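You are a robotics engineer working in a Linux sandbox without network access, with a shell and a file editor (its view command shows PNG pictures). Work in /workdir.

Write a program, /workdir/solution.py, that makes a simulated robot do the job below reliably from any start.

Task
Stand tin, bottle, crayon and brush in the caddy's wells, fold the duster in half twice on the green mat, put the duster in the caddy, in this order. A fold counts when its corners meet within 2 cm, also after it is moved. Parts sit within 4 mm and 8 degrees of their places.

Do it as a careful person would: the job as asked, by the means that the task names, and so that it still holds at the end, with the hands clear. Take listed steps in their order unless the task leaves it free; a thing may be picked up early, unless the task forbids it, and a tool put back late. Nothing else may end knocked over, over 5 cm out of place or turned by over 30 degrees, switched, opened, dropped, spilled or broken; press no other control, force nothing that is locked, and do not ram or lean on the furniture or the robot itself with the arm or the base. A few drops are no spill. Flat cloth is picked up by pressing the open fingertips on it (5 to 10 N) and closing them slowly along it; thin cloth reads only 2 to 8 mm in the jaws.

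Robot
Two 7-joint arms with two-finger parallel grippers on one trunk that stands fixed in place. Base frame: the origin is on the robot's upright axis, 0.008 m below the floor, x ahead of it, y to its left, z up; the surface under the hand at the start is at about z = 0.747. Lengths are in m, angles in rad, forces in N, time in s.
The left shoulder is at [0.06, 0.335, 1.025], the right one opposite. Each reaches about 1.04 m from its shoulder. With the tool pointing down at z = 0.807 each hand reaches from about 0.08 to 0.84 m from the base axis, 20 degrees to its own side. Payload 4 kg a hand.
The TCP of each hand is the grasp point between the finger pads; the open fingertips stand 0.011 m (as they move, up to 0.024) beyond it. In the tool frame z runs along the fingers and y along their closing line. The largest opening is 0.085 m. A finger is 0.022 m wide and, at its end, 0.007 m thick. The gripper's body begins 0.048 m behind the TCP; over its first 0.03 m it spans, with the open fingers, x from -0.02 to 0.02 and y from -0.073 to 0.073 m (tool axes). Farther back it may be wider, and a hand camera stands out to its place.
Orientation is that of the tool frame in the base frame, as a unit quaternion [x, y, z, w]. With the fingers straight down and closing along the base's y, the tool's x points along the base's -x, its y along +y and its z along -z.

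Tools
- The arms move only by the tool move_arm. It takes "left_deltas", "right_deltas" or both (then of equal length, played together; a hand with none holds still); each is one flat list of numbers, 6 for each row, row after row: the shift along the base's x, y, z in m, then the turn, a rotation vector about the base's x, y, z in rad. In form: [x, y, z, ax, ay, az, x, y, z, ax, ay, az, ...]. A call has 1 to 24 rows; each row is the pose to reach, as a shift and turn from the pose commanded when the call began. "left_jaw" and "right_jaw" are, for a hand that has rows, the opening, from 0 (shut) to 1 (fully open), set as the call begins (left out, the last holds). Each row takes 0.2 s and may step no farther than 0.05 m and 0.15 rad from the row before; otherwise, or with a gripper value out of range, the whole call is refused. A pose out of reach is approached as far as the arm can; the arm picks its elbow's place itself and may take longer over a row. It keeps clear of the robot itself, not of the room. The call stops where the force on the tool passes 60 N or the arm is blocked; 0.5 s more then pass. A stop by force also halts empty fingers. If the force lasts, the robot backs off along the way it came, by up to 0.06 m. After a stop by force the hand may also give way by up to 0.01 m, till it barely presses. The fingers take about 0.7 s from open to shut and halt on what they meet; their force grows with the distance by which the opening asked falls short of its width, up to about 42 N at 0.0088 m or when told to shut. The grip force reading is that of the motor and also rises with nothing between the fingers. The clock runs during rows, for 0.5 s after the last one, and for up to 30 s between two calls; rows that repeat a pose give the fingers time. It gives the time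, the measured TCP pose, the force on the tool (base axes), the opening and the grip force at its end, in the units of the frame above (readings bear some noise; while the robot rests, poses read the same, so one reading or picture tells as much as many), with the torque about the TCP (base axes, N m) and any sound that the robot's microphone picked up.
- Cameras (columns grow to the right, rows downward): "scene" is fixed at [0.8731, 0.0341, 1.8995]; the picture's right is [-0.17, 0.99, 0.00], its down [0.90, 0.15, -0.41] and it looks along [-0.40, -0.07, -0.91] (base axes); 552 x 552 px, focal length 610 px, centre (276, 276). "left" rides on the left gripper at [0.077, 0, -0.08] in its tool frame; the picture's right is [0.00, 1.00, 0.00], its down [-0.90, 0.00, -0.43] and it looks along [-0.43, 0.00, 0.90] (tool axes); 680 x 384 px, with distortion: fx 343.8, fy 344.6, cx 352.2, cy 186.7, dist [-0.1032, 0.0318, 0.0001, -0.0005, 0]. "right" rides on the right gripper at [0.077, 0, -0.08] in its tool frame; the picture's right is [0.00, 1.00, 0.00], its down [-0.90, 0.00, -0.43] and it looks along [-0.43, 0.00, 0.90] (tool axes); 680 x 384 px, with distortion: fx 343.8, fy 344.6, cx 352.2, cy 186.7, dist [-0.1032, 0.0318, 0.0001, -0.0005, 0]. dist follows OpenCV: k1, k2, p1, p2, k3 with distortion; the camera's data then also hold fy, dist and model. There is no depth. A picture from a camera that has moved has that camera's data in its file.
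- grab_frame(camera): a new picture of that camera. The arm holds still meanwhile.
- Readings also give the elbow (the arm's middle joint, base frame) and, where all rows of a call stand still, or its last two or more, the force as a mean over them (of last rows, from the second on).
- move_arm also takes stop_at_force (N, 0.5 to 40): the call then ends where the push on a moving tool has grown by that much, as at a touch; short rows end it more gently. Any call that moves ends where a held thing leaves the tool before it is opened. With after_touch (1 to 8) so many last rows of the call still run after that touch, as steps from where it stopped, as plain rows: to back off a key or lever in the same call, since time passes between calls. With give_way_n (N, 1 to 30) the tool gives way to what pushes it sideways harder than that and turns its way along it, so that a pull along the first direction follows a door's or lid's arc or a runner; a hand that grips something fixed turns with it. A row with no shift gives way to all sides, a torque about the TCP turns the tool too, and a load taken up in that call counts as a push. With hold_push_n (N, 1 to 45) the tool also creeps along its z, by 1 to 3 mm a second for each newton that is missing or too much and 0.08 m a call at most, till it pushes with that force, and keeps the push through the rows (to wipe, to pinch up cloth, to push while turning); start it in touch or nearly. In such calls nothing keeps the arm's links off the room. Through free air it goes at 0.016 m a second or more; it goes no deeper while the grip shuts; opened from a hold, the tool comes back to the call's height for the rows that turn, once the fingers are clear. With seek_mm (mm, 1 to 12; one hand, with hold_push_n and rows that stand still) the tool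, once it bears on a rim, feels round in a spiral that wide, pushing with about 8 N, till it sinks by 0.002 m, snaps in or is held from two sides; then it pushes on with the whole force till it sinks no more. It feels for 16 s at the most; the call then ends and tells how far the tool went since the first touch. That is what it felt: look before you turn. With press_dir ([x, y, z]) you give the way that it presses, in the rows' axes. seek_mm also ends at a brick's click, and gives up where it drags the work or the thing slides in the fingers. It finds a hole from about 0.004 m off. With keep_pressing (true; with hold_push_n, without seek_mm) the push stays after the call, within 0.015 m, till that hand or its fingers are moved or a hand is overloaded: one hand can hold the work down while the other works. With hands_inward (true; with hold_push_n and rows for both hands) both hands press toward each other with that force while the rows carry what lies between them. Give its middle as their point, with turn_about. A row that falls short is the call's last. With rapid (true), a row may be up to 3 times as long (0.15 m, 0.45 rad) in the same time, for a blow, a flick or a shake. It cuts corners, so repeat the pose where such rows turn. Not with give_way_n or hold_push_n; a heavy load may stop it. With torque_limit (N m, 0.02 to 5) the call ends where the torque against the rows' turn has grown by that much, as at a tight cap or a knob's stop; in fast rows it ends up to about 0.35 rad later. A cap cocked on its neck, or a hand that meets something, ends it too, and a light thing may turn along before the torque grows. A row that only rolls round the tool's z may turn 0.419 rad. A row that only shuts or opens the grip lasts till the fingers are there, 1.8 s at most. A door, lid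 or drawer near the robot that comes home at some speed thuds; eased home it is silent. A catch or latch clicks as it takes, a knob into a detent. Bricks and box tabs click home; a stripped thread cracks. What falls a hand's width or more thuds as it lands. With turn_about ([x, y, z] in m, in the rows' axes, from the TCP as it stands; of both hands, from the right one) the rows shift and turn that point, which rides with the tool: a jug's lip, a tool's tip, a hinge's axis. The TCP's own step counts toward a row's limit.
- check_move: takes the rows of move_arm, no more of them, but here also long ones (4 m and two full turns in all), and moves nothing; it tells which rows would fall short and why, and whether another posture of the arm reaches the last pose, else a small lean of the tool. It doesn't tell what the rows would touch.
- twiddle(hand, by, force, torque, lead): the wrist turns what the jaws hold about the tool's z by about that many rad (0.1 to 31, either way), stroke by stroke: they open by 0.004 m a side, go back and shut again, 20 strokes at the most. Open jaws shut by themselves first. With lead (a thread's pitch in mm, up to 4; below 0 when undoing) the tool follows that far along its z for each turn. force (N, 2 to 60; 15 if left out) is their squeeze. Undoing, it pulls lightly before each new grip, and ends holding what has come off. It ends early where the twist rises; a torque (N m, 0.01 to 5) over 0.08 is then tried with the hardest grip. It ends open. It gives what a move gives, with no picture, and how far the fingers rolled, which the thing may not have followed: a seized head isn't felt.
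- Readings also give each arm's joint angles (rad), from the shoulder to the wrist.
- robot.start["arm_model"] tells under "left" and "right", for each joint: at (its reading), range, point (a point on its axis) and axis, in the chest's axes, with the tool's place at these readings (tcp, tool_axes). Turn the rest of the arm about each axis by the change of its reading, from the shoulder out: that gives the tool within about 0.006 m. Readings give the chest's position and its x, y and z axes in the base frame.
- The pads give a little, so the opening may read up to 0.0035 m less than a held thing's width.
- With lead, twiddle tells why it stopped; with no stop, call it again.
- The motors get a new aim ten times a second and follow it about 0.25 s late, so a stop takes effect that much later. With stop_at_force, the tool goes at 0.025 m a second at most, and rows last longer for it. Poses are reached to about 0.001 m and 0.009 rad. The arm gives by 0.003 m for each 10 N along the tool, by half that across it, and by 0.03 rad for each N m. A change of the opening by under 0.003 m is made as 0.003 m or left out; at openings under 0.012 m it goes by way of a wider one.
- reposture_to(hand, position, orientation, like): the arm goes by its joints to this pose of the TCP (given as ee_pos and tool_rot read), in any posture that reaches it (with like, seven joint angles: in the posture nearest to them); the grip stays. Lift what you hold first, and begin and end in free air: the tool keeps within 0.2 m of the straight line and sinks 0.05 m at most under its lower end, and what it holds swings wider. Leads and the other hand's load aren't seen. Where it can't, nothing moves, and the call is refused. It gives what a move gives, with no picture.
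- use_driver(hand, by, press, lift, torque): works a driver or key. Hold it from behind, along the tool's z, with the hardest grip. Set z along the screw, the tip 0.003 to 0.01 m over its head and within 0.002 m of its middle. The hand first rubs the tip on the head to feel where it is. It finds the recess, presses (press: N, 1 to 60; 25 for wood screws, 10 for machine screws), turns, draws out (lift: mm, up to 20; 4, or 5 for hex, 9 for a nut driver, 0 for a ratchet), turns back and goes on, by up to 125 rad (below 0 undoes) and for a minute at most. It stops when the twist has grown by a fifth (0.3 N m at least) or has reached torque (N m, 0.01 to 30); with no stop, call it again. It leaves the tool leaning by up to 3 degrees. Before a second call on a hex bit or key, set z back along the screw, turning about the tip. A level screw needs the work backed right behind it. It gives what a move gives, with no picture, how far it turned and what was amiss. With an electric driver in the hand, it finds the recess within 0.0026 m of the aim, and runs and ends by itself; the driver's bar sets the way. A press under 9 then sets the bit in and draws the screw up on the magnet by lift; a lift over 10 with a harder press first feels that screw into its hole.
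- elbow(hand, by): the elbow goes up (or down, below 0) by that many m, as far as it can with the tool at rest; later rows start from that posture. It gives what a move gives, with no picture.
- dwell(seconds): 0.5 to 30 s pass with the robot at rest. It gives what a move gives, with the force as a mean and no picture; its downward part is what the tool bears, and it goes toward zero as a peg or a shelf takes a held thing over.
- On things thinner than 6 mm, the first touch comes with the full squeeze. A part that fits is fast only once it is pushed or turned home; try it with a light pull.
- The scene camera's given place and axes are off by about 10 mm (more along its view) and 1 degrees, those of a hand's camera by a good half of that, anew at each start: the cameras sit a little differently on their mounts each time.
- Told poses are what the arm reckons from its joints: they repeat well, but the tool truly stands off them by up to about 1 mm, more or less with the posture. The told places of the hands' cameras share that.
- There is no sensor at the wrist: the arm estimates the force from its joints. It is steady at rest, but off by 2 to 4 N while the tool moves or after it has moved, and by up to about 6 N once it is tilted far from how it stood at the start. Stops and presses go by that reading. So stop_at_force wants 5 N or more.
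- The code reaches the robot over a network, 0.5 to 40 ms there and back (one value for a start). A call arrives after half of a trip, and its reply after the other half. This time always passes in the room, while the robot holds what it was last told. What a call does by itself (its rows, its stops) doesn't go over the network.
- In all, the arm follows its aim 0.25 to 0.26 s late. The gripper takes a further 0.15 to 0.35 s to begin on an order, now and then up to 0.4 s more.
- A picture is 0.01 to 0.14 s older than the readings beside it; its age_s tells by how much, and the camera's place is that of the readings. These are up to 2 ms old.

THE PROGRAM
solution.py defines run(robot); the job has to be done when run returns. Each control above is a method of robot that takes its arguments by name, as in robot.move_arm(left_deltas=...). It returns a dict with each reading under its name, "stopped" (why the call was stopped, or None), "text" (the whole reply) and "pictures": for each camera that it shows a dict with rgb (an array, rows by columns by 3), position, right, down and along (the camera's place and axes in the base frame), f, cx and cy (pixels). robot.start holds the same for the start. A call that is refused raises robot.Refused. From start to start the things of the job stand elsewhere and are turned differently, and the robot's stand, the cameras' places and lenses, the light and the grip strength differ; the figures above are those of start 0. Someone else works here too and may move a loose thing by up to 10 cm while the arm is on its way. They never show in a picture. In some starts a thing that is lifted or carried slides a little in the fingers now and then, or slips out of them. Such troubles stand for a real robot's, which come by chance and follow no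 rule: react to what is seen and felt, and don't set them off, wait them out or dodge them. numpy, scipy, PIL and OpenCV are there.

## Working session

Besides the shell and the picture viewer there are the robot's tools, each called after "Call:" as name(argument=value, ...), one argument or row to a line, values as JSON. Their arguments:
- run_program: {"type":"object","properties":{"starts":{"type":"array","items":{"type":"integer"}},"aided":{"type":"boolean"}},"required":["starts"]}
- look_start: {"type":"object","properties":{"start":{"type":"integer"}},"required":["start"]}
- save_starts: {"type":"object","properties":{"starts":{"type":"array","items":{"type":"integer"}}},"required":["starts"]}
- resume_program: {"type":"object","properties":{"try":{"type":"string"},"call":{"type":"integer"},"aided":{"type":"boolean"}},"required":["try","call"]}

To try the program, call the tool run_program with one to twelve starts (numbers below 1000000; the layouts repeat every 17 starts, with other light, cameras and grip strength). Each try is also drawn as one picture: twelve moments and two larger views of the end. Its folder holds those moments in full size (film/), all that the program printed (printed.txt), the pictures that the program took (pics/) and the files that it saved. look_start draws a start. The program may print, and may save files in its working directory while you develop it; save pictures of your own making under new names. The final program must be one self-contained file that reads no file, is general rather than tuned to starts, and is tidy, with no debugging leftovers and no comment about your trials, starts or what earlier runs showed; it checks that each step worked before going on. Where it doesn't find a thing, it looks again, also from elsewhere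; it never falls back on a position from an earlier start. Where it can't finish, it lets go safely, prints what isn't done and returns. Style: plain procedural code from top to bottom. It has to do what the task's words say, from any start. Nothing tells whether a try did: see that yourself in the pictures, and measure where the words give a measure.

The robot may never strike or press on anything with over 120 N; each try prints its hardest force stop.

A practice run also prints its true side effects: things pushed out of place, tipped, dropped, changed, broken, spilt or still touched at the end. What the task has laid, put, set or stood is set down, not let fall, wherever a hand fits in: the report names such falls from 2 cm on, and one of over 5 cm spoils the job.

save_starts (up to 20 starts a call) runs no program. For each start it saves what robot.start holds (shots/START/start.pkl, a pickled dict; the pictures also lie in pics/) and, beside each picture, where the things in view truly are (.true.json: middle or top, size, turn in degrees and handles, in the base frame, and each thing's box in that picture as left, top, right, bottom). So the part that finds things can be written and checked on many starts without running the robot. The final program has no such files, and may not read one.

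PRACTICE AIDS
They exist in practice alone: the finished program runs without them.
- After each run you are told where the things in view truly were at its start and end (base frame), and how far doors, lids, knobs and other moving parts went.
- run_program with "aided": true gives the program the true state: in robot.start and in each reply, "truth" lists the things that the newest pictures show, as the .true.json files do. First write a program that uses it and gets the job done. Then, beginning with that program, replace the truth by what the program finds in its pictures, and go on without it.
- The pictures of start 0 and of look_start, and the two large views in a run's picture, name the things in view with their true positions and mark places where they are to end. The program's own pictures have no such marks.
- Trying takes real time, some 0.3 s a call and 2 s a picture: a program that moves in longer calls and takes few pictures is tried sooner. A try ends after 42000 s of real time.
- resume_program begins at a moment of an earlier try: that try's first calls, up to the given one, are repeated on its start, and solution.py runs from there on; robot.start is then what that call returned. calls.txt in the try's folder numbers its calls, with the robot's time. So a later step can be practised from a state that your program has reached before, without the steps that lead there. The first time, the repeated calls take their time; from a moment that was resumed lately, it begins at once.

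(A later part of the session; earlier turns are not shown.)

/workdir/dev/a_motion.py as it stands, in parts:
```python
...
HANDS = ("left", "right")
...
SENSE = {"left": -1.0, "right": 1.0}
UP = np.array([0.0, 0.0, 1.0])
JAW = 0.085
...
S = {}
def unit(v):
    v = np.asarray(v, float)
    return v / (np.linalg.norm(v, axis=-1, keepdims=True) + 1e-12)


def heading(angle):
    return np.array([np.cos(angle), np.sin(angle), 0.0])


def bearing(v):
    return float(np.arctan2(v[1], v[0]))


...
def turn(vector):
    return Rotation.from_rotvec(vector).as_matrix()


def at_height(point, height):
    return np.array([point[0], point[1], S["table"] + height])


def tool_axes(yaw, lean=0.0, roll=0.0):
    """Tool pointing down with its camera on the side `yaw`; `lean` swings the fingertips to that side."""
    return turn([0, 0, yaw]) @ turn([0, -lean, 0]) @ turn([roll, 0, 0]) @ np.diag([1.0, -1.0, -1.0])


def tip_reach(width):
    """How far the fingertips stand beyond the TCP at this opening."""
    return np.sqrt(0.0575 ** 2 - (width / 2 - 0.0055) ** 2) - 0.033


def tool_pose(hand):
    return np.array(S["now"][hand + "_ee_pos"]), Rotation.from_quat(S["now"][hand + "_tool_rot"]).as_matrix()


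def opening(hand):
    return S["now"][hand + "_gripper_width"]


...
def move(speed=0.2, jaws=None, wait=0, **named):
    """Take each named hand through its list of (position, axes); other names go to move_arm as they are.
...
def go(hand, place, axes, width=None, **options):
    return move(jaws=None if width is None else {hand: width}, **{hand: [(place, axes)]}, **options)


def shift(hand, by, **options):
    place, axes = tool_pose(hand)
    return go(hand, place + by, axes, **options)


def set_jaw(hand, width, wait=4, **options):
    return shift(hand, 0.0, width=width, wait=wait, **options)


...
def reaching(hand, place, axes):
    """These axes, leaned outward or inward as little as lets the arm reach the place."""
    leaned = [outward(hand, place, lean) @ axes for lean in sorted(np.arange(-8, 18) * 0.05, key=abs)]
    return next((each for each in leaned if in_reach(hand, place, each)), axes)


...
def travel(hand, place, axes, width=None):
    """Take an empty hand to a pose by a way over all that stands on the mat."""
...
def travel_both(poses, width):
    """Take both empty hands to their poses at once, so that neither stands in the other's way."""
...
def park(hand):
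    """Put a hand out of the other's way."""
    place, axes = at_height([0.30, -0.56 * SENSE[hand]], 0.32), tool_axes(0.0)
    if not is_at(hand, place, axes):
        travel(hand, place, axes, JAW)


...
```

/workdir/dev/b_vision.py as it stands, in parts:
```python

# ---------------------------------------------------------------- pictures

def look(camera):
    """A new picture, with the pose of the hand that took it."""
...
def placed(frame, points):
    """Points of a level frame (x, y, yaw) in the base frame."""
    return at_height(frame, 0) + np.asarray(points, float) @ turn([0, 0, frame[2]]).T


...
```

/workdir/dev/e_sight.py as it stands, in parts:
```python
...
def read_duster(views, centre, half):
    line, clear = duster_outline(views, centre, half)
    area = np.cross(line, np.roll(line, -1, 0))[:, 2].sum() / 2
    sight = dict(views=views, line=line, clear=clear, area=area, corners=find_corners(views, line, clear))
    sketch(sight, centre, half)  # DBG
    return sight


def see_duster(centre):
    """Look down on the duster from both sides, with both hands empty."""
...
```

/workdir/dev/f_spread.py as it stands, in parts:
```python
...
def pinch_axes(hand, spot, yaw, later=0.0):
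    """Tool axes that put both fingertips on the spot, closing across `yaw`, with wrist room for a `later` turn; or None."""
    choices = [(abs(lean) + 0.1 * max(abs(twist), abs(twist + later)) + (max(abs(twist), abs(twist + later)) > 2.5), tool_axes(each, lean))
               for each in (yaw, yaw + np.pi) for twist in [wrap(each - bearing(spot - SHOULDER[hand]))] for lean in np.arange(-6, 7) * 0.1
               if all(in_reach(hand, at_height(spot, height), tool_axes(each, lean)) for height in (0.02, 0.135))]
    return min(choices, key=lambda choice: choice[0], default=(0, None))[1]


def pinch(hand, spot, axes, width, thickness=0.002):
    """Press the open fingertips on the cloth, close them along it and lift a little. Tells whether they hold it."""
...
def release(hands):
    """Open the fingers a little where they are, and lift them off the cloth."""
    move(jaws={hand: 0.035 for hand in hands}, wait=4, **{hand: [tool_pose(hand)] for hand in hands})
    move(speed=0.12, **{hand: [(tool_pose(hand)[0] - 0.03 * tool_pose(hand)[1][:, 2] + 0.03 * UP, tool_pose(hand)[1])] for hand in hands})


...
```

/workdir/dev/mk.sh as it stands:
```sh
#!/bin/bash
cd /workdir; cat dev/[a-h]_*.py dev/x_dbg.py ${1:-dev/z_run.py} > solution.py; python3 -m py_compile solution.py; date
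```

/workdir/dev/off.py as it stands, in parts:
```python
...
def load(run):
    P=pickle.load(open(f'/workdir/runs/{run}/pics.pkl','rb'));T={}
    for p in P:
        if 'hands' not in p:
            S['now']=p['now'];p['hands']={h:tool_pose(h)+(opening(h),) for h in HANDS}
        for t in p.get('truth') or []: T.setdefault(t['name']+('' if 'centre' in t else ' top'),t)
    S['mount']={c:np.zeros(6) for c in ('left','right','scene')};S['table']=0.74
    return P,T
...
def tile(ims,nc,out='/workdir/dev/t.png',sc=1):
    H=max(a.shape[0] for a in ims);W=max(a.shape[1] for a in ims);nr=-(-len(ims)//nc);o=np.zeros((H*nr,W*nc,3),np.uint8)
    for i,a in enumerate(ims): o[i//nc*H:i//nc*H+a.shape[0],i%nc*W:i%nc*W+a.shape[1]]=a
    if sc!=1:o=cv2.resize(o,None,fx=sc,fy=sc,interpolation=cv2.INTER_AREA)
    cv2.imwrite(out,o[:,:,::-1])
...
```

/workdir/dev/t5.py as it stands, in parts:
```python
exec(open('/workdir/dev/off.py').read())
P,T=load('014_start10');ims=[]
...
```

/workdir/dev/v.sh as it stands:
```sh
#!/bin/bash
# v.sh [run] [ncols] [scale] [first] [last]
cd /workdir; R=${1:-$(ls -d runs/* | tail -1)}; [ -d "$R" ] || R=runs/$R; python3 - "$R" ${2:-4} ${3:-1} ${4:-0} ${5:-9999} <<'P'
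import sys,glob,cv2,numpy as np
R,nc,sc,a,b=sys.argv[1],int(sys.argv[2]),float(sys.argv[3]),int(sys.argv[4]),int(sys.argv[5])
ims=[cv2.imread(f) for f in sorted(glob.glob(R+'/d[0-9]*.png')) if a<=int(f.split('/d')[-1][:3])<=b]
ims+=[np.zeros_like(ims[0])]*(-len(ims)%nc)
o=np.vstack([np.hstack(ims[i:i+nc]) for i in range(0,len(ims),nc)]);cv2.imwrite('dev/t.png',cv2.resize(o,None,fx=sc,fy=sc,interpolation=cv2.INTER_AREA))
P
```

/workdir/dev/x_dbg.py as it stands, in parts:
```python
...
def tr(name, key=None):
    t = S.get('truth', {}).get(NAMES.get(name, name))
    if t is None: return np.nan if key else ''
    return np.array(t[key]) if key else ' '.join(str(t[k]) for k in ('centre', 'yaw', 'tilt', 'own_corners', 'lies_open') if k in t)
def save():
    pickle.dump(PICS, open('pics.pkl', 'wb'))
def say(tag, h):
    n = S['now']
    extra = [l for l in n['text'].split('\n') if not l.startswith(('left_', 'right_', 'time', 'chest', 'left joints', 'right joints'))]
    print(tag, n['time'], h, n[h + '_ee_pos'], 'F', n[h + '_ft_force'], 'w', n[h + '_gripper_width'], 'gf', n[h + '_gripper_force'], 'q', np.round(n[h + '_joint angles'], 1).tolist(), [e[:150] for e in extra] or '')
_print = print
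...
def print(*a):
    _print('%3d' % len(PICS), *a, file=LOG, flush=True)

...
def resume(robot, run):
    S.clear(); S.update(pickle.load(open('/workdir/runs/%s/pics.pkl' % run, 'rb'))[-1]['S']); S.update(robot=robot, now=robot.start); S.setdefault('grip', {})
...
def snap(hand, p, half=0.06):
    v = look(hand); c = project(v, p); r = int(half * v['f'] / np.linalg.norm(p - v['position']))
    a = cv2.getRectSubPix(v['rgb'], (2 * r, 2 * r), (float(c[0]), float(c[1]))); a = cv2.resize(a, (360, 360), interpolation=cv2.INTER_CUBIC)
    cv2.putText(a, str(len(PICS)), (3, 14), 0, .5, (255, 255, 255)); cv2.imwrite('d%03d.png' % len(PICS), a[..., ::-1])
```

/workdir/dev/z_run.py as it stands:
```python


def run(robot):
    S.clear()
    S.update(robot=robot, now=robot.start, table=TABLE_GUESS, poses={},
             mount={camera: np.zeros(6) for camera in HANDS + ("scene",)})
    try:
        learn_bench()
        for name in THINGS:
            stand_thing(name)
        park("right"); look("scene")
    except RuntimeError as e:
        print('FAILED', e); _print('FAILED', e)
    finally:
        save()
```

Call:
resume_program(
  try="016_start10",
  call=189,
  aided=true,
)

```text
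start 10: the program ran to its end; ended at 403 s after 47 calls; force stops 0; side effects: none; picture: runs/017_start10/film.png
truly, at the start (base frame, m): caddy middle [0.585, -0.165, 0.76], turned -83.0 degrees; wax tin middle [0.332, 0.008, 0.762], turned -15.0 degrees; oil bottle middle [0.459, 0.056, 0.787], turned -118.0 degrees; filler crayon middle [0.383, -0.185, 0.78], turned -121.0 degrees; buffing brush middle [0.551, 0.037, 0.764], turned -135.0 degrees; duster middle [0.505, 0.291, 0.766], its own corners [[0.625, 0.296, 0.749], [0.527, 0.296, 0.748], [0.404, 0.207, 0.748], [0.499, 0.366, 0.748]], 24% lying open; green mat top [0.661, 0.054, 0.747], turned 92.0 degrees; caddy top [0.552, -0.169, 0.752], turned 97.0 degrees; scrap tray middle [0.427, 0.535, 0.758], turned -88.0 degrees; short divider middle [0.617, -0.463, 0.763], turned -88.0 degrees; drawer pull middle [0.419, -0.501, 0.768], turned -88.0 degrees; short divider middle [0.619, -0.505, 0.763], turned -88.0 degrees; long divider middle [0.495, -0.523, 0.763], turned -88.0 degrees
truly, at the end (base frame, m): caddy middle [0.585, -0.165, 0.76], turned -83.0 degrees; wax tin middle [0.689, -0.072, 0.774], turned -37.0 degrees; oil bottle middle [0.696, -0.134, 0.799], turned -110.0 degrees; filler crayon middle [0.702, -0.184, 0.792], turned -83.0 degrees; buffing brush middle [0.71, -0.241, 0.776], turned 6.0 degrees; duster middle [0.65, 0.18, 0.751], its own corners [[0.564, -0.007, 0.748], [0.739, 0.065, 0.749], [0.775, 0.355, 0.756], [0.477, 0.292, 0.761]], 77% lying open; green mat top [0.661, 0.054, 0.747], turned 92.0 degrees; caddy top [0.552, -0.169, 0.752], turned 97.0 degrees
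```

```bash
cd /workdir; R=$(ls -d runs/* | tail -1); cat $R/log.txt | cut -c1-200; dev/v.sh "" 6 0.8
```

```text
  2       corner [ 0.524 -0.014] r 0.78 [89.6  0.2  2.8  1.4] [0.18 0.22] d 1
  2   duster area 0.0690 [0.637, 0.164, 0.753] [[0.524, -0.013, 0.748], [0.726, 0.057, 0.752], [0.715, 0.329, 0.748], [0.495, 0.292, 0.77]] 0.69
  2 hold 360.9 right [0.5726, 0.0815, 0.772] F [-1.1, -1.8, 14.4] w 0.0 gf 31.7 q [0.6, 1.1, -0.3, 0.9, 0.3, 1.1, -2.3] 
  2 touch 363.8 left [0.5498, 0.2335, 0.7737] F [1.2, 0.9, 1.6] w 0.0 gf 35.3 q [0.3, 0.8, 0.1, 1.7, -0.1, 0.7, -1.7] 
  2 stroke 365.3 left [0.5203, 0.2644, 0.7724] F [3.9, -3.6, 2.7] w 0.0 gf 34.8 q [0.2, 0.7, 0.1, 1.8, -0.1, 0.6, -1.7] 
  3 [0.633, 0.174, 0.752] [[0.52, -0.003, 0.748], [0.723, 0.063, 0.753], [0.673, 0.331, 0.75], [0.48, 0.299, 0.772]] 0.75
  3 stroke 366.8 left [0.4892, 0.2973, 0.7728] F [2.4, -2.3, 3.0] w 0.0 gf 35.2 q [0.1, 0.7, 0.1, 1.9, -0.1, 0.6, -1.6] 
  4 [0.626, 0.177, 0.751] [[0.516, 0.002, 0.748], [0.723, 0.069, 0.754], [0.655, 0.337, 0.753], [0.456, 0.306, 0.751]] 0.74
  4 stroke 368.3 left [0.4582, 0.3319, 0.7718] F [1.3, -2.0, 2.6] w 0.0 gf 35.6 q [0.0, 0.6, 0.1, 2.0, -0.1, 0.5, -1.5] 
  5 [0.625, 0.172, 0.752] [[0.526, -0.012, 0.748], [0.725, 0.074, 0.753], [0.646, 0.335, 0.754], [0.454, 0.276, 0.763]] 0.74
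  5 touch 372.9 left [0.674, 0.2598, 0.7736] F [-0.7, -0.2, 2.4] w 0.0 gf 35.5 q [0.2, 1.0, 0.1, 1.2, -0.1, 1.0, -1.7] 
  5 stroke 374.4 left [0.6975, 0.2974, 0.7724] F [-1.7, -3.3, 5.9] w 0.0 gf 35.6 q [0.1, 1.0, 0.1, 1.0, -0.1, 1.1, -1.6] 
  6 [0.632, 0.187, 0.751] [[0.531, -0.009, 0.748], [0.727, 0.094, 0.757], [0.672, 0.365, 0.758], [0.463, 0.293, 0.761]] 0.75
  6 stroke 375.9 left [0.7201, 0.3362, 0.7726] F [-3.0, -4.1, 3.5] w 0.0 gf 35.1 q [0.0, 1.1, 0.1, 0.9, -0.1, 1.1, -1.5] 
  7 [0.637, 0.196, 0.751] [[0.532, -0.004, 0.748], [0.718, 0.108, 0.757], [0.73, 0.388, 0.779], [0.479, 0.294, 0.762]] 0.73
  7 stroke 377.4 left [0.7428, 0.3735, 0.7724] F [-2.1, -6.8, 7.1] w 0.0 gf 35.9 q [-0.0, 1.2, 0.1, 0.7, -0.1, 1.2, -1.5] 
  8 [0.642, 0.2, 0.751] [[0.532, -0.001, 0.748], [0.713, 0.112, 0.758], [0.762, 0.383, 0.774], [0.488, 0.297, 0.761]] 0.72
  8   !short [0.573 0.083 0.812] 379.3 right [0.5704, 0.0802, 0.8014] F [1.0, 0.1, 0.2] w 0.0 gf 31.6 q [0.6, 1.1, -0.3, 0.9, 0.2, 1.2, -2.3] 
 10       corner [ 0.53  -0.011] r 0.82 [89.7  0.2  2.3  1.3] [0.15 0.31] d 1
 10       corner [0.471 0.298] r 0.45 [84.   0.4  3.3  2.6] [0.31 0.27] d 14
 10   duster area 0.0740 [0.634, 0.188, 0.751] [[0.53, -0.01, 0.748], [0.715, 0.099, 0.757], [0.748, 0.381, 0.752], [0.476, 0.298, 0.761]] 0.75
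 10 hold 387.6 left [0.5647, 0.2394, 0.7721] F [-2.5, 0.3, 14.8] w 0.0 gf 31.2 q [0.2, 0.8, 0.1, 1.6, -0.1, 0.7, -1.7] 
 10 touch 390.2 right [0.666, 0.1112, 0.773] F [0.6, 0.6, 2.9] w 0.0 gf 33.8 q [0.6, 1.3, -0.2, 0.6, 0.2, 1.2, -2.2] 
 10 stroke 391.8 right [0.6981, 0.0808, 0.7729] F [0.4, 2.6, 3.8] w 0.0 gf 33.5 q [0.5, 1.3, -0.2, 0.5, 0.2, 1.2, -2.1] 
 11 [0.649, 0.175, 0.75] [[0.545, -0.012, 0.748], [0.743, 0.077, 0.756], [0.765, 0.361, 0.755], [0.475, 0.292, 0.758]] 0.79
 11 stroke 393.4 right [0.7272, 0.0553, 0.7732] F [-4.3, 7.3, 6.0] w 0.0 gf 34.0 q [0.5, 1.4, -0.2, 0.3, 0.2, 1.3, -2.1] 
 12 [0.661, 0.162, 0.751] [[0.563, 0.001, 0.751], [0.763, 0.059, 0.755], [0.759, 0.343, 0.754], [0.481, 0.281, 0.752]] 0.73
 12 stroke 395.0 right [0.7556, 0.022, 0.7721] F [0.1, -2.7, 4.7] w 0.0 gf 33.3 q [0.5, 1.5, -0.2, 0.0, 0.2, 1.5, -2.0] ['right hand out of reach, approached as far as the arm can: row 4 (row 4: joint
 13 [0.651, 0.18, 0.751] [[0.564, -0.007, 0.748], [0.739, 0.065, 0.749], [0.775, 0.355, 0.756], [0.48, 0.288, 0.761]] 0.76
 13   !short [0.756 0.022 0.812] 396.9 right [0.7528, 0.0235, 0.7986] F [0.2, -0.1, -0.3] w 0.0 gf 33.8 q [0.5, 1.4, -0.1, 0.0, 0.1, 1.5, -2.0] ['right hand out of reach, approached as far as the arm 
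 13   !short [0.568 0.237 0.812] 397.8 left [0.5635, 0.2402, 0.8042] F [0.5, -0.3, -1.5] w 0.0 gf 31.0 q [0.2, 0.7, 0.1, 1.6, -0.1, 0.8, -1.7] 
 13   !short [0.564 0.24  0.882] 400.4 left [0.5639, 0.2396, 0.8557] F [0.7, -0.7, -1.2] w 0.0 gf 31.3 q [0.3, 0.7, 0.1, 1.6, -0.1, 0.9, -1.7] ['right hand out of reach, approached as far as the arm c
 13   !short [0.753 0.023 0.882] 400.4 right [0.7513, 0.0223, 0.8358] F [1.0, 1.0, 0.2] w 0.0 gf 34.1 q [0.5, 1.4, 0.0, 0.0, -0.0, 1.5, -2.0] ['right hand out of reach, approached as far as the arm ca
 15       corner [ 0.564 -0.008] r 0.84 [89.9  0.2  1.8  1.3] [0.12 0.21] d 1
 15       corner [0.763 0.044] r 0.18 [80.8  0.5  4.1  6.8] [0.07 0.1 ] d 32
 15       corner [0.472 0.291] r 0.47 [86.8  0.5  3.2  3.3] [0.29 0.31] d 13
 15   duster area 0.0756 [0.65, 0.18, 0.751] [[0.564, -0.007, 0.748], [0.739, 0.065, 0.749], [0.775, 0.355, 0.756], [0.477, 0.292, 0.761]] 0.77
```

View /workdir/dev/t.png

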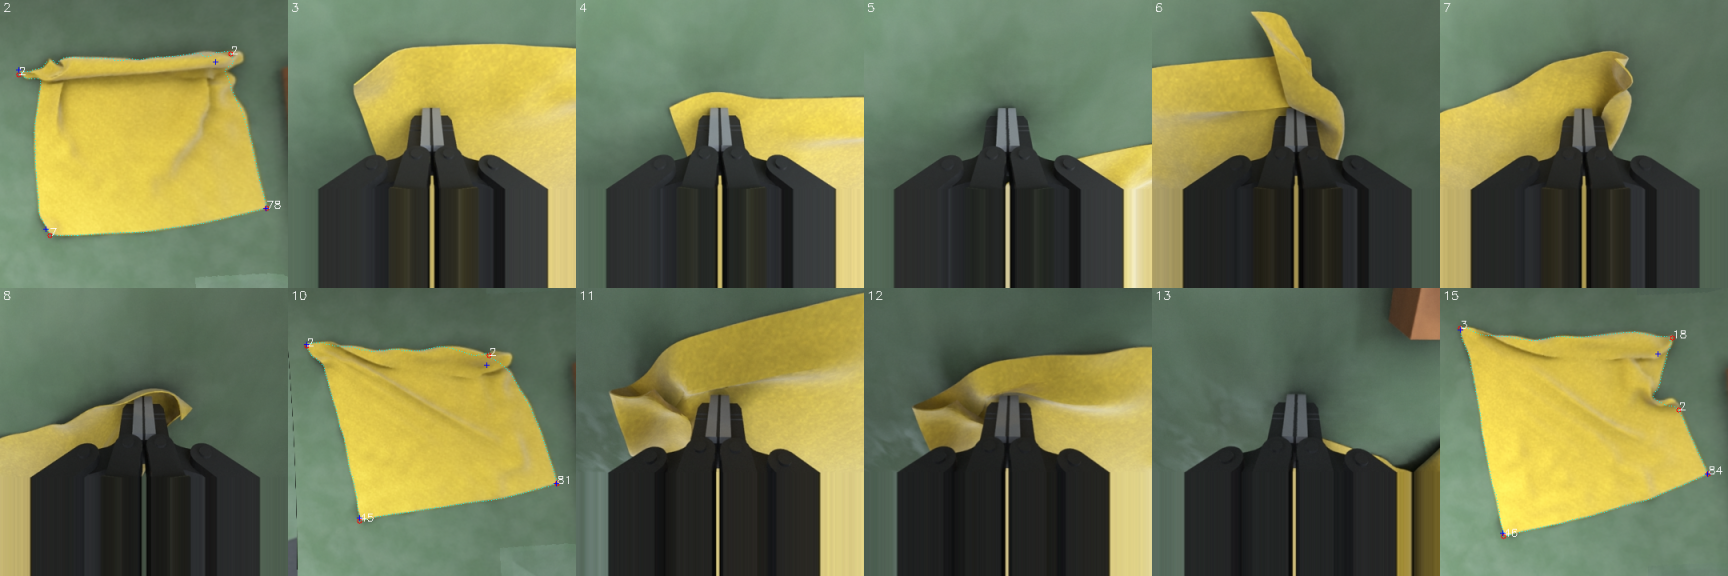

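```bash
cd /workdir; cat > dev/y1.py <<'P'


def tip_pose(point, axes):
    return point - tip_reach(0) * axes[:, 2], axes
def run(robot):
    resume(robot, '013_start10')
    try:
        W = S["work"]; u = heading(W[2]); v = heading(W[2] + np.pi / 2)
        s = see_duster(placed(W, [0.0, 0, 0])); c = s["line"].mean(0)
        hand = 'left'; o = unit(u + v)
        line = s["line"]; F = line[line @ o > (line @ o).max() - 0.006].mean(0)
        spot = F - 0.06 * o
        axes = pinch_axes(hand, spot, bearing(o) + np.pi / 2)
        eye = tool_axes(bearing(o) + np.pi / 2 - 0.5, 1.25)
        park('right')
        travel(hand, at_height(spot, 0.135), axes, 0.04)
        travel('right', at_height(F, 0.11) - 0.2 * heading(bearing(o) + np.pi / 2 - 0.5), eye, JAW)
        def show(tag):
            snap('right', F + 0.02 * UP - 0.03 * o, 0.09); print(tag, tr('duster', 'own_corners')[3], tool_pose(hand)[0])
        show('before')
        pinch(hand, spot, axes, 0.04); show('pinched')
        roll = lambda a: turn(a * np.cross(o, UP)) @ axes
        for d, z, a in ((0, 0.04, 0.8), (-0.02, 0.02, 0.8), (-0.04, 0.01, 0.6), (-0.06, 0.004, 0.0), (-0.01, 0.004, 0.0)):
            go(hand, *tip_pose(at_height(spot + d * o, z), roll(a)), speed=0.08); show(str((d, z, a)))
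        shift(hand, 0.0, wait=3, hold_push_n=6, press_dir=[0, 0, -1])
        set_jaw(hand, 0.05, wait=4, hold_push_n=6, press_dir=[0, 0, -1]); show('opened')
        shift(hand, 0.05 * UP); show('lifted')
        see_duster(c)
    except RuntimeError as e:
        print('FAILED', e); _print('FAILED', e)
    finally:
        save()
P
dev/mk.sh dev/y1.py
```

```text
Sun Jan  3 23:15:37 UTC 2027
```

Call:
resume_program(
  try="013_start10",
  call=159,
  aided=true,
)

```text
start 10: the program ran to its end; ended at 345 s after 34 calls; force stops 0; side effects: none; picture: runs/018_start10/film.png
truly, at the start (base frame, m): caddy middle [0.585, -0.165, 0.76], turned -83.0 degrees; wax tin middle [0.332, 0.008, 0.762], turned -15.0 degrees; oil bottle middle [0.459, 0.056, 0.787], turned -118.0 degrees; filler crayon middle [0.383, -0.185, 0.78], turned -121.0 degrees; buffing brush middle [0.551, 0.037, 0.764], turned -135.0 degrees; duster middle [0.505, 0.291, 0.766], its own corners [[0.625, 0.296, 0.749], [0.527, 0.296, 0.748], [0.404, 0.207, 0.748], [0.499, 0.366, 0.748]], 24% lying open; green mat top [0.661, 0.054, 0.747], turned 92.0 degrees; caddy top [0.552, -0.169, 0.752], turned 97.0 degrees; scrap tray middle [0.427, 0.535, 0.758], turned -88.0 degrees; short divider middle [0.617, -0.463, 0.763], turned -88.0 degrees; drawer pull middle [0.419, -0.501, 0.768], turned -88.0 degrees; short divider middle [0.619, -0.505, 0.763], turned -88.0 degrees; long divider middle [0.495, -0.523, 0.763], turned -88.0 degrees
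truly, at the end (base frame, m): caddy middle [0.585, -0.165, 0.76], turned -83.0 degrees; wax tin middle [0.689, -0.072, 0.774], turned -37.0 degrees; oil bottle middle [0.696, -0.134, 0.799], turned -110.0 degrees; filler crayon middle [0.702, -0.184, 0.792], turned -83.0 degrees; buffing brush middle [0.71, -0.241, 0.776], turned 6.0 degrees; duster middle [0.521, 0.177, 0.75], its own corners [[0.669, 0.011, 0.748], [0.396, 0.062, 0.748], [0.375, 0.345, 0.75], [0.644, 0.284, 0.748]], 84% lying open; green mat top [0.661, 0.054, 0.747], turned 92.0 degrees; caddy top [0.552, -0.169, 0.752], turned 97.0 degrees; scrap tray middle [0.427, 0.535, 0.758], turned -88.0 degrees
```

```bash
cd /workdir; R=$(ls -d runs/* | tail -1); cat $R/log.txt | cut -c1-200; dev/v.sh "" 6 0.8
```

```text
  2       corner [0.363 0.011] r 0.09 [111.1   0.5   4.    7.4] [0.28 0.05] d 26
  2       corner [ 0.631 -0.029] r 0.70 [89.7  0.3  2.3  2.1] [0.28 0.29] d 1
  2   duster area 0.0865 [0.495, 0.147, 0.75] [[0.631, -0.028, 0.748], [0.374, 0.035, 0.748], [0.347, 0.31, 0.75], [0.606, 0.254, 0.748]] 0.88
  3 before [0.606 0.254 0.748] [0.5743 0.2379 0.8824]
  3    pressed 316.6 left [0.5747, 0.2378, 0.7708] F [0.5, -0.8, 4.4] w 0.0403 gf 0.8 q [-0.0, 0.9, -0.3, 1.6, 0.4, 0.8, 0.3] 
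  3    pinched left [0.574 0.238 0.748] 0.002
  4 pinched [0.602 0.254 0.748] [0.5743 0.2387 0.7821]
  5 (0, 0.04, 0.8) [0.59  0.239 0.748] [0.5626 0.2242 0.8045]
  6 (-0.02, 0.02, 0.8) [0.588 0.235 0.748] [0.549  0.2111 0.7833]
  7 (-0.04, 0.01, 0.6) [0.587 0.234 0.748] [0.538  0.1975 0.7773]
  8 (-0.06, 0.004, 0.0) [0.595 0.232 0.748] [0.5342 0.1924 0.7768]
  9 (-0.01, 0.004, 0.0) [0.631 0.268 0.748] [0.5673 0.2314 0.7741]
 10 opened [0.644 0.284 0.748] [0.5673 0.2317 0.7696]
 11 lifted [0.644 0.284 0.748] [0.5666 0.232  0.817 ]
 13       corner [0.67  0.009] r 0.71 [89.1  0.2  3.5  1.6] [0.19 0.3 ] d 2
 13       corner [0.644 0.285] r 0.36 [96.9  0.3  3.3  3.8] [0.11 0.07] d 1
 13       corner [0.378 0.344] r 0.09 [70.1  0.8  2.1  7.8] [0.3  0.04] d 4
 13   duster area 0.0827 [0.521, 0.177, 0.75] [[0.669, 0.011, 0.748], [0.396, 0.062, 0.748], [0.375, 0.345, 0.75], [0.644, 0.284, 0.748]] 0.84
```

View /workdir/dev/t.png

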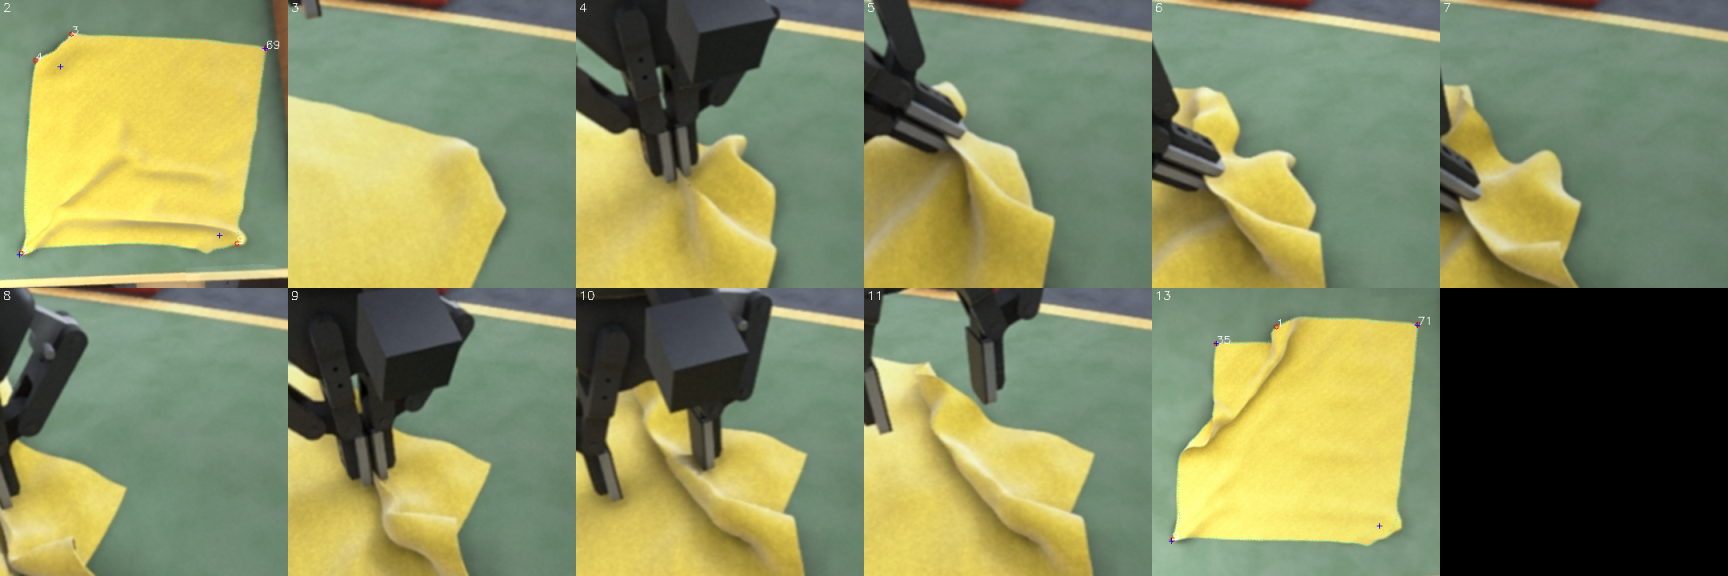

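```bash
cd /workdir; python3 - <<'P'
import json,glob,cv2,numpy as np
exec(open('dev/off.py').read())
import pickle
ims=[]
for s in range(17):
    st=pickle.load(open(f'shots/{s}/start.pkl','rb'))
    f=glob.glob(f'shots/{s}/pics/*scene*.true.json')[0]
    t=json.load(open(f)); t=t if isinstance(t,list) else t.get('things',t)
    e=[e for e in t if e['name']=='duster'][0]
    b=[v for k,v in e.items() if 'box' in k][0]
    a=st['pictures']['scene']['rgb']
    c=((b[0]+b[2])/2,(b[1]+b[3])/2)
    ims.append(cv2.resize(cv2.getRectSubPix(a,(150,150),c),(270,270),interpolation=cv2.INTER_CUBIC))
    cv2.putText(ims[-1],str(s),(3,14),0,.5,(255,255,255))
tile(ims,6)
P
```

```text
(no output)
```

View /workdir/dev/t.png

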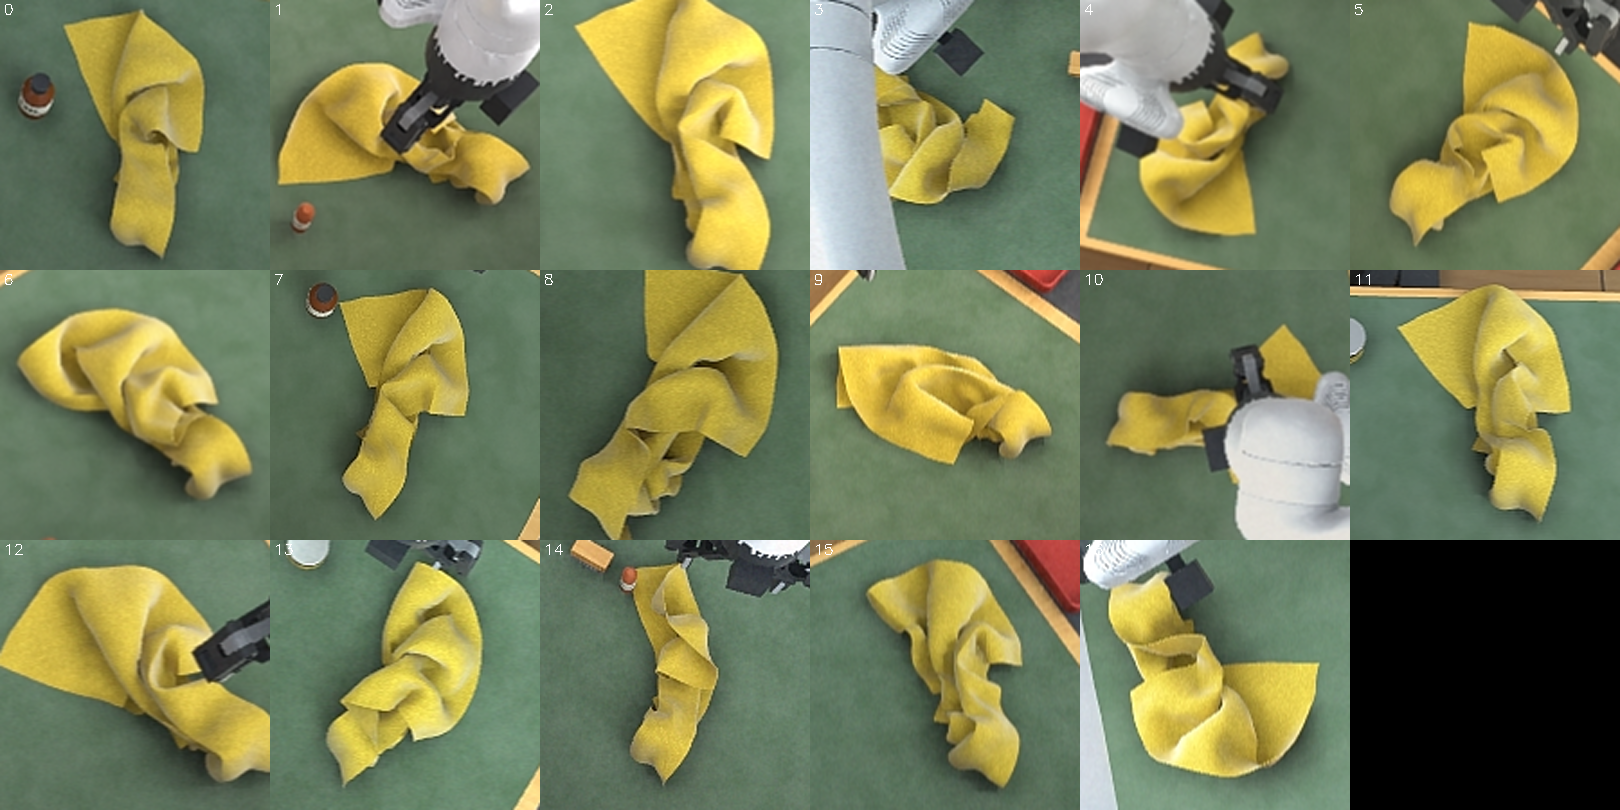

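```bash
cd /workdir; cat >> dev/f_spread.py <<'P'


def touch_pose(hand, spot, height):
    """The tool pose that has the shut fingertips at this height over the spot."""
    axes = reaching(hand, at_height(spot, height + 0.04), tool_axes(S["work"][2] - SENSE[hand] * np.pi / 2))
    return at_height(spot, height + np.abs(axes[2, :2]) @ [0.011, 0.007]) - tip_reach(0) * axes[:, 2], axes


def hands_for(first, second):
    """The hands that reach these two places without crossing."""
    return HANDS if bearing(first + [0.2, 0, 0]) > bearing(second + [0.2, 0, 0]) else HANDS[::-1]


def stroke(ways):
    """Press the shut fingertips on the cloth and draw them along it; `ways` has a start and an end for each hand."""
    travel_both({hand: touch_pose(hand, ways[hand][0], 0.135) for hand in HANDS}, 0.0)
    move(speed=0.15, **{hand: [touch_pose(hand, ways[hand][0], height) for height in (0.02, 0.01, 0.004)] for hand in HANDS})
    move(wait=3, hold_push_n=6, press_dir=[0, 0, -1], **{hand: [tool_pose(hand)] for hand in HANDS})
    [say('   touch', hand) for hand in HANDS]  # DBG
    move(speed=0.06, hold_push_n=6, press_dir=[0, 0, -1], **{hand: [touch_pose(hand, ways[hand][1], 0.0015)] for hand in HANDS})
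    [say('   stroked', hand) for hand in HANDS]  # DBG
    move(**{hand: [touch_pose(hand, ways[hand][1], 0.135)] for hand in HANDS})
P
cat > dev/y1.py <<'P'


def run(robot):
    resume(robot, '013_start10')
    try:
        W = S["work"]; u = heading(W[2]); v = heading(W[2] + np.pi / 2); c = placed(W, [0.0, 0, 0])
        for o in (unit(u + v), -unit(u + v)):
            s = see_duster(c); c = s["line"].mean(0)
            line = s["line"]; F = line[line @ o > (line @ o).max() - 0.006].mean(0)
            hold = c - 0.1 * o
            hand, other = hands_for(F, hold)
            stroke({hand: (F - 0.045 * o, F - 0.12 * o), other: (hold, hold - 0.0 * o)})
            close = read_duster([look(hand)], F - 0.05 * o, 0.12)["corners"]
            stroke({hand: (F - 0.09 * o, F + 0.05 * o), other: (hold, hold)})
        s = see_duster(c); c = s["line"].mean(0); o = unit(u - v)
        stroke({"right": (c + 0.1 * o, c + 0.24 * o), "left": (c - 0.1 * o, c - 0.24 * o)})
        see_duster(c)
    except RuntimeError as e:
        print('FAILED', e); _print('FAILED', e)
    finally:
        save()
P
dev/mk.sh dev/y1.py
```

```text
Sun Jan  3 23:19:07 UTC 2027
```

Call:
resume_program(
  try="013_start10",
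  call=159,
  aided=true,
)

```text
start 10: the program ran to its end; ended at 353 s after 42 calls; force stops 0; side effects: none; picture: runs/019_start10/film.png
truly, at the start (base frame, m): caddy middle [0.585, -0.165, 0.76], turned -83.0 degrees; wax tin middle [0.332, 0.008, 0.762], turned -15.0 degrees; oil bottle middle [0.459, 0.056, 0.787], turned -118.0 degrees; filler crayon middle [0.383, -0.185, 0.78], turned -121.0 degrees; buffing brush middle [0.551, 0.037, 0.764], turned -135.0 degrees; duster middle [0.505, 0.291, 0.766], its own corners [[0.625, 0.296, 0.749], [0.527, 0.296, 0.748], [0.404, 0.207, 0.748], [0.499, 0.366, 0.748]], 24% lying open; green mat top [0.661, 0.054, 0.747], turned 92.0 degrees; caddy top [0.552, -0.169, 0.752], turned 97.0 degrees; scrap tray middle [0.427, 0.535, 0.758], turned -88.0 degrees; short divider middle [0.617, -0.463, 0.763], turned -88.0 degrees; drawer pull middle [0.419, -0.501, 0.768], turned -88.0 degrees; short divider middle [0.619, -0.505, 0.763], turned -88.0 degrees; long divider middle [0.495, -0.523, 0.763], turned -88.0 degrees
truly, at the end (base frame, m): caddy middle [0.585, -0.165, 0.76], turned -83.0 degrees; wax tin middle [0.689, -0.072, 0.774], turned -37.0 degrees; oil bottle middle [0.696, -0.134, 0.799], turned -110.0 degrees; filler crayon middle [0.702, -0.184, 0.792], turned -83.0 degrees; buffing brush middle [0.71, -0.241, 0.776], turned 6.0 degrees; duster middle [0.654, 0.094, 0.756], its own corners [[0.73, -0.033, 0.749], [0.511, 0.056, 0.748], [0.529, 0.172, 0.748], [0.81, 0.18, 0.748]], 57% lying open; green mat top [0.661, 0.054, 0.747], turned 92.0 degrees; caddy top [0.552, -0.169, 0.752], turned 97.0 degrees
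```

```bash
cd /workdir; R=$(ls -d runs/* | tail -1); cat $R/log.txt | sed 's/ gf.*q \[[^]]*\]//' | cut -c1-200; dev/v.sh "" 6 0.8
```

```text
  2       corner [0.362 0.011] r 0.10 [109.2   0.6   4.4   7.2] [0.29 0.05] d 27
  2       corner [ 0.63  -0.029] r 0.75 [89.9  0.2  2.3  1.9] [0.28 0.28] d 1
  2   duster area 0.0862 [0.495, 0.147, 0.75] [[0.631, -0.028, 0.748], [0.374, 0.035, 0.748], [0.347, 0.31, 0.75], [0.606, 0.254, 0.748]] 0.88
  2    touch 303.4 left [0.5851, 0.2492, 0.7725] F [0.1, 0.3, 3.9] w 0.0 
  2    touch 303.4 right [0.4307, 0.0721, 0.7721] F [-0.2, -0.4, 7.1] w 0.0 
  2    stroked 305.4 left [0.5349, 0.1933, 0.7725] F [1.5, 1.5, 4.1] w 0.0 
  2    stroked 305.4 right [0.4307, 0.0721, 0.7721] F [1.2, 0.8, 4.7] w 0.0 
  3   duster area 0.0191 [0.488, 0.139, 0.752] [[0.631, -0.028, 0.748], [0.373, 0.035, 0.748], [0.352, 0.313, 0.75], [0.598, 0.224, 0.748]] 0.76
  3    touch 312.2 left [0.5547, 0.2148, 0.7727] F [0.2, -0.1, 2.4] w 0.0 
  3    touch 312.2 right [0.4308, 0.0728, 0.7722] F [-0.2, -1.9, 6.3] w 0.0 
  3    stroked 315.1 left [0.6475, 0.3172, 0.7725] F [-3.8, -4.4, 7.2] w 0.0 
  3    stroked 315.1 right [0.4309, 0.0726, 0.7723] F [2.1, 0.8, 4.9] w 0.0 
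  5       corner [0.649 0.007] r 0.75 [91.1  0.2  2.6  1.7] [0.31 0.28] d 1
  5       corner [0.672 0.309] r 0.31 [97.7  0.4  3.5  4.2] [0.06 0.07] d 1
  5       corner [0.377 0.323] r 0.10 [70.6  0.6  2.7  7.4] [0.29 0.04] d 3
  5   duster area 0.0888 [0.509, 0.164, 0.749] [[0.648, 0.008, 0.748], [0.378, 0.045, 0.748], [0.376, 0.324, 0.75], [0.672, 0.308, 0.748]] 0.9
  5    touch 324.9 left [0.5803, 0.238, 0.7725] F [-0.5, -0.3, 4.4] w 0.0 
  5    touch 324.9 right [0.4002, 0.0603, 0.7723] F [-0.1, 0.7, 5.4] w 0.0 
  5    stroked 326.8 left [0.5804, 0.2379, 0.7724] F [-1.2, 0.0, 6.5] w 0.0 
  5    stroked 326.8 right [0.4511, 0.1153, 0.7723] F [-1.8, -1.3, 5.5] w 0.0 
  6   duster area 0.0183 [0.515, 0.17, 0.751] [[0.648, 0.008, 0.748], [0.416, 0.092, 0.748], [0.376, 0.324, 0.75], [0.672, 0.308, 0.748]] 0.8
  6    touch 333.2 left [0.5803, 0.2382, 0.7723] F [0.7, -0.4, 4.4] w 0.0 
  6    touch 333.2 right [0.4315, 0.094, 0.7721] F [-1.5, -0.8, 6.0] w 0.0 
  6    stroked 336.1 left [0.5787, 0.2363, 0.7726] F [-0.6, -2.9, 5.8] w 0.0 
  6    stroked 336.1 right [0.3387, -0.0082, 0.7728] F [3.5, 2.3, 6.6] w 0.0 
  8       corner [0.648 0.011] r 0.73 [88.   0.2  2.6  1.7] [0.31 0.13] d 1
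  8       corner [0.71  0.319] r 0.35 [97.9  0.3  3.3  3.6] [0.31 0.31] d 1
  8   duster area 0.0814 [0.541, 0.198, 0.75] [[0.648, 0.012, 0.748], [0.432, 0.118, 0.748], [0.405, 0.359, 0.75], [0.71, 0.318, 0.748]] 0.83
  8    touch 345.2 left [0.4761, 0.2694, 0.7728] F [0.7, -1.2, 2.7] w 0.0 
  8    touch 345.2 right [0.6235, 0.1339, 0.7728] F [1.1, -0.3, 6.1] w 0.0 
  8    stroked 348.1 left [0.372, 0.3624, 0.7713] F [2.8, -2.4, 2.9] w 0.0 
  8    stroked 348.1 right [0.7231, 0.0378, 0.7732] F [-0.2, 2.1, 5.6] w 0.0 
 10       corner [ 0.734 -0.039] r 0.11 [87.8  2.   4.   9.3] [0.05 0.02] d 7
 10       corner [0.811 0.182] r 0.29 [99.9  0.3  2.6  3.9] [0.13 0.06] d 2
 10   duster area 0.0561 [0.654, 0.094, 0.756] [[0.73, -0.033, 0.749], [0.511, 0.056, 0.748], [0.529, 0.172, 0.748], [0.81, 0.18, 0.748]] 0.57
 12       corner [ 0.729 -0.032] r 0.14 [90.3  1.5  1.7  8.4] [0.03 0.02] d 2
 12       corner [0.811 0.181] r 0.35 [98.8  0.4  2.5  3.1] [0.14 0.11] d 2
 12   duster area 0.0549 [0.654, 0.094, 0.756] [[0.73, -0.033, 0.749], [0.511, 0.056, 0.748], [0.529, 0.172, 0.748], [0.81, 0.18, 0.748]] 0.57
```

View /workdir/dev/t.png

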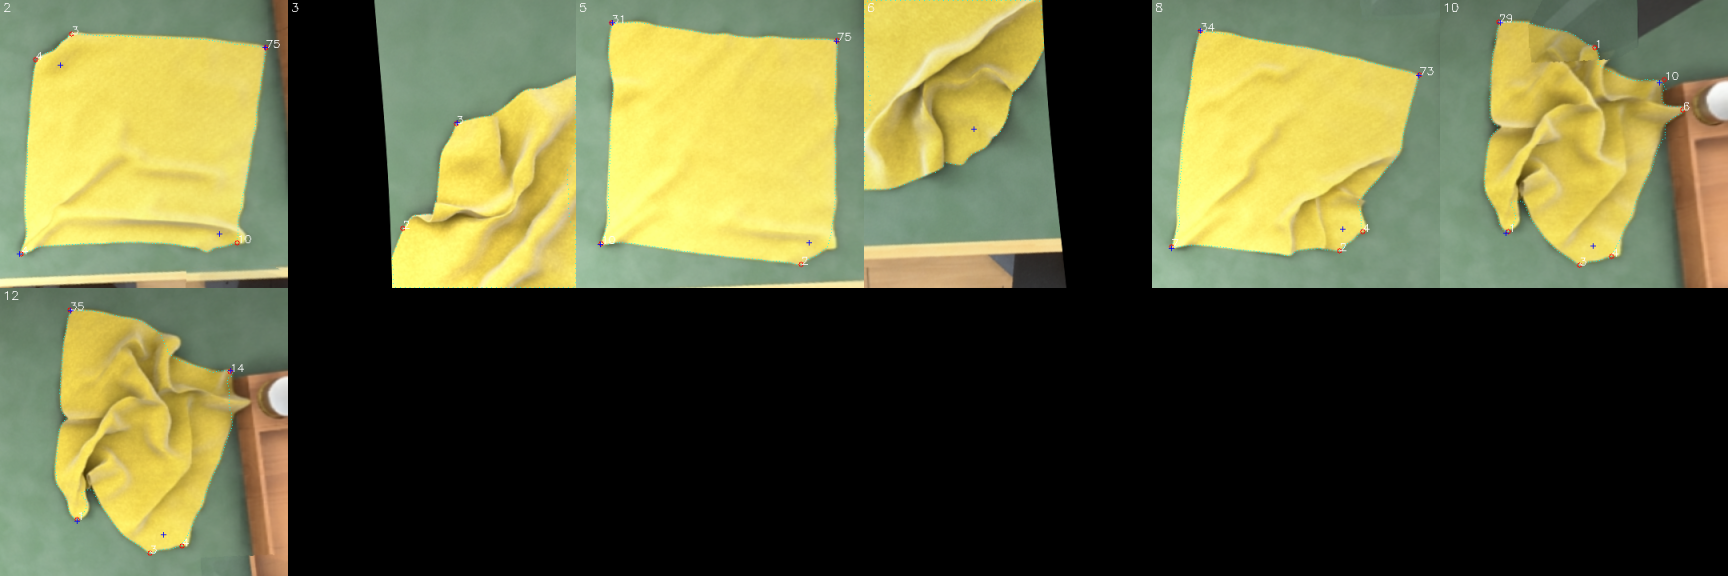

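```bash
cd /workdir; cat > dev/y1.py <<'P'


def tip_pose(point, axes):
    return point - tip_reach(0) * axes[:, 2], axes
def run(robot):
    resume(robot, '013_start10')
    try:
        W = S["work"]; u = heading(W[2]); v = heading(W[2] + np.pi / 2)
        s = see_duster(placed(W, [0.0, 0, 0])); c = s["line"].mean(0)
        K = max(s["corners"], key=lambda k: k["rating"]); along = max(K["sides"], key=lambda e: e @ v); o = np.cross(along, UP)
        hand = 'left'
        for dist, inner, width in ((0.22, 0.014, 0.022), (0.13, 0.024, 0.030), (0.035, 0.040, 0.045)):
            F = K["tip"] + dist * along
            eye = tool_axes(bearing(along) - 0.15, 1.25)
            travel('right', at_height(F, 0.12) - 0.14 * heading(bearing(along) - 0.15), eye, JAW)
            axes = pinch_axes(hand, F, bearing(along))
            axes = axes if axes[:, 0] @ along > 0 else axes @ np.diag([-1., -1, 1])
            travel(hand, at_height(F, 0.135), axes, 0.07)
            line = read_duster([look(hand)], F, 0.1)["line"]; near = line[np.linalg.norm(line - F, axis=1) < 0.03]
            F = F + o * np.median((near - F) @ o)
            spot = F - (inner - width / 2) * o
            def show(tag):
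                snap('right', F + 0.025 * UP - 0.02 * o, 0.06); print(tag, opening(hand))
            pinch(hand, spot, axes, width); show('pinched')
            roll = lambda a: turn(a * np.cross(o, UP)) @ axes
            go(hand, *tip_pose(at_height(spot - 0.02 * o, 0.04), roll(0)), speed=0.08); show('up')
            go(hand, *tip_pose(at_height(spot, 0.008), roll(-0.3)), speed=0.08)
            release([hand]); show('released')
        see_duster(c)
    except RuntimeError as e:
        print('FAILED', e); _print('FAILED', e)
    finally:
        save()
P
dev/mk.sh dev/y1.py
```

```text
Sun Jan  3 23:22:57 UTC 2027
```

Call:
resume_program(
  try="013_start10",
  call=159,
  aided=true,
)

```text
start 10: the program ran to its end; ended at 371 s after 61 calls; force stops 0; side effects: none; picture: runs/020_start10/film.png
truly, at the start (base frame, m): caddy middle [0.585, -0.165, 0.76], turned -83.0 degrees; wax tin middle [0.332, 0.008, 0.762], turned -15.0 degrees; oil bottle middle [0.459, 0.056, 0.787], turned -118.0 degrees; filler crayon middle [0.383, -0.185, 0.78], turned -121.0 degrees; buffing brush middle [0.551, 0.037, 0.764], turned -135.0 degrees; duster middle [0.505, 0.291, 0.766], its own corners [[0.625, 0.296, 0.749], [0.527, 0.296, 0.748], [0.404, 0.207, 0.748], [0.499, 0.366, 0.748]], 24% lying open; green mat top [0.661, 0.054, 0.747], turned 92.0 degrees; caddy top [0.552, -0.169, 0.752], turned 97.0 degrees; scrap tray middle [0.427, 0.535, 0.758], turned -88.0 degrees; short divider middle [0.617, -0.463, 0.763], turned -88.0 degrees; drawer pull middle [0.419, -0.501, 0.768], turned -88.0 degrees; short divider middle [0.619, -0.505, 0.763], turned -88.0 degrees; long divider middle [0.495, -0.523, 0.763], turned -88.0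 degrees
truly, at the end (base frame, m): caddy middle [0.585, -0.165, 0.76], turned -83.0 degrees; wax tin middle [0.689, -0.072, 0.774], turned -37.0 degrees; oil bottle middle [0.696, -0.134, 0.799], turned -110.0 degrees; filler crayon middle [0.702, -0.184, 0.792], turned -83.0 degrees; buffing brush middle [0.71, -0.241, 0.776], turned 6.0 degrees; duster middle [0.512, 0.138, 0.749], its own corners [[0.653, -0.026, 0.75], [0.383, 0.024, 0.748], [0.365, 0.305, 0.75], [0.624, 0.241, 0.748]], 91% lying open; green mat top [0.661, 0.054, 0.747], turned 92.0 degrees; caddy top [0.552, -0.169, 0.752], turned 97.0 degrees; scrap tray middle [0.427, 0.535, 0.758], turned -88.0 degrees
```

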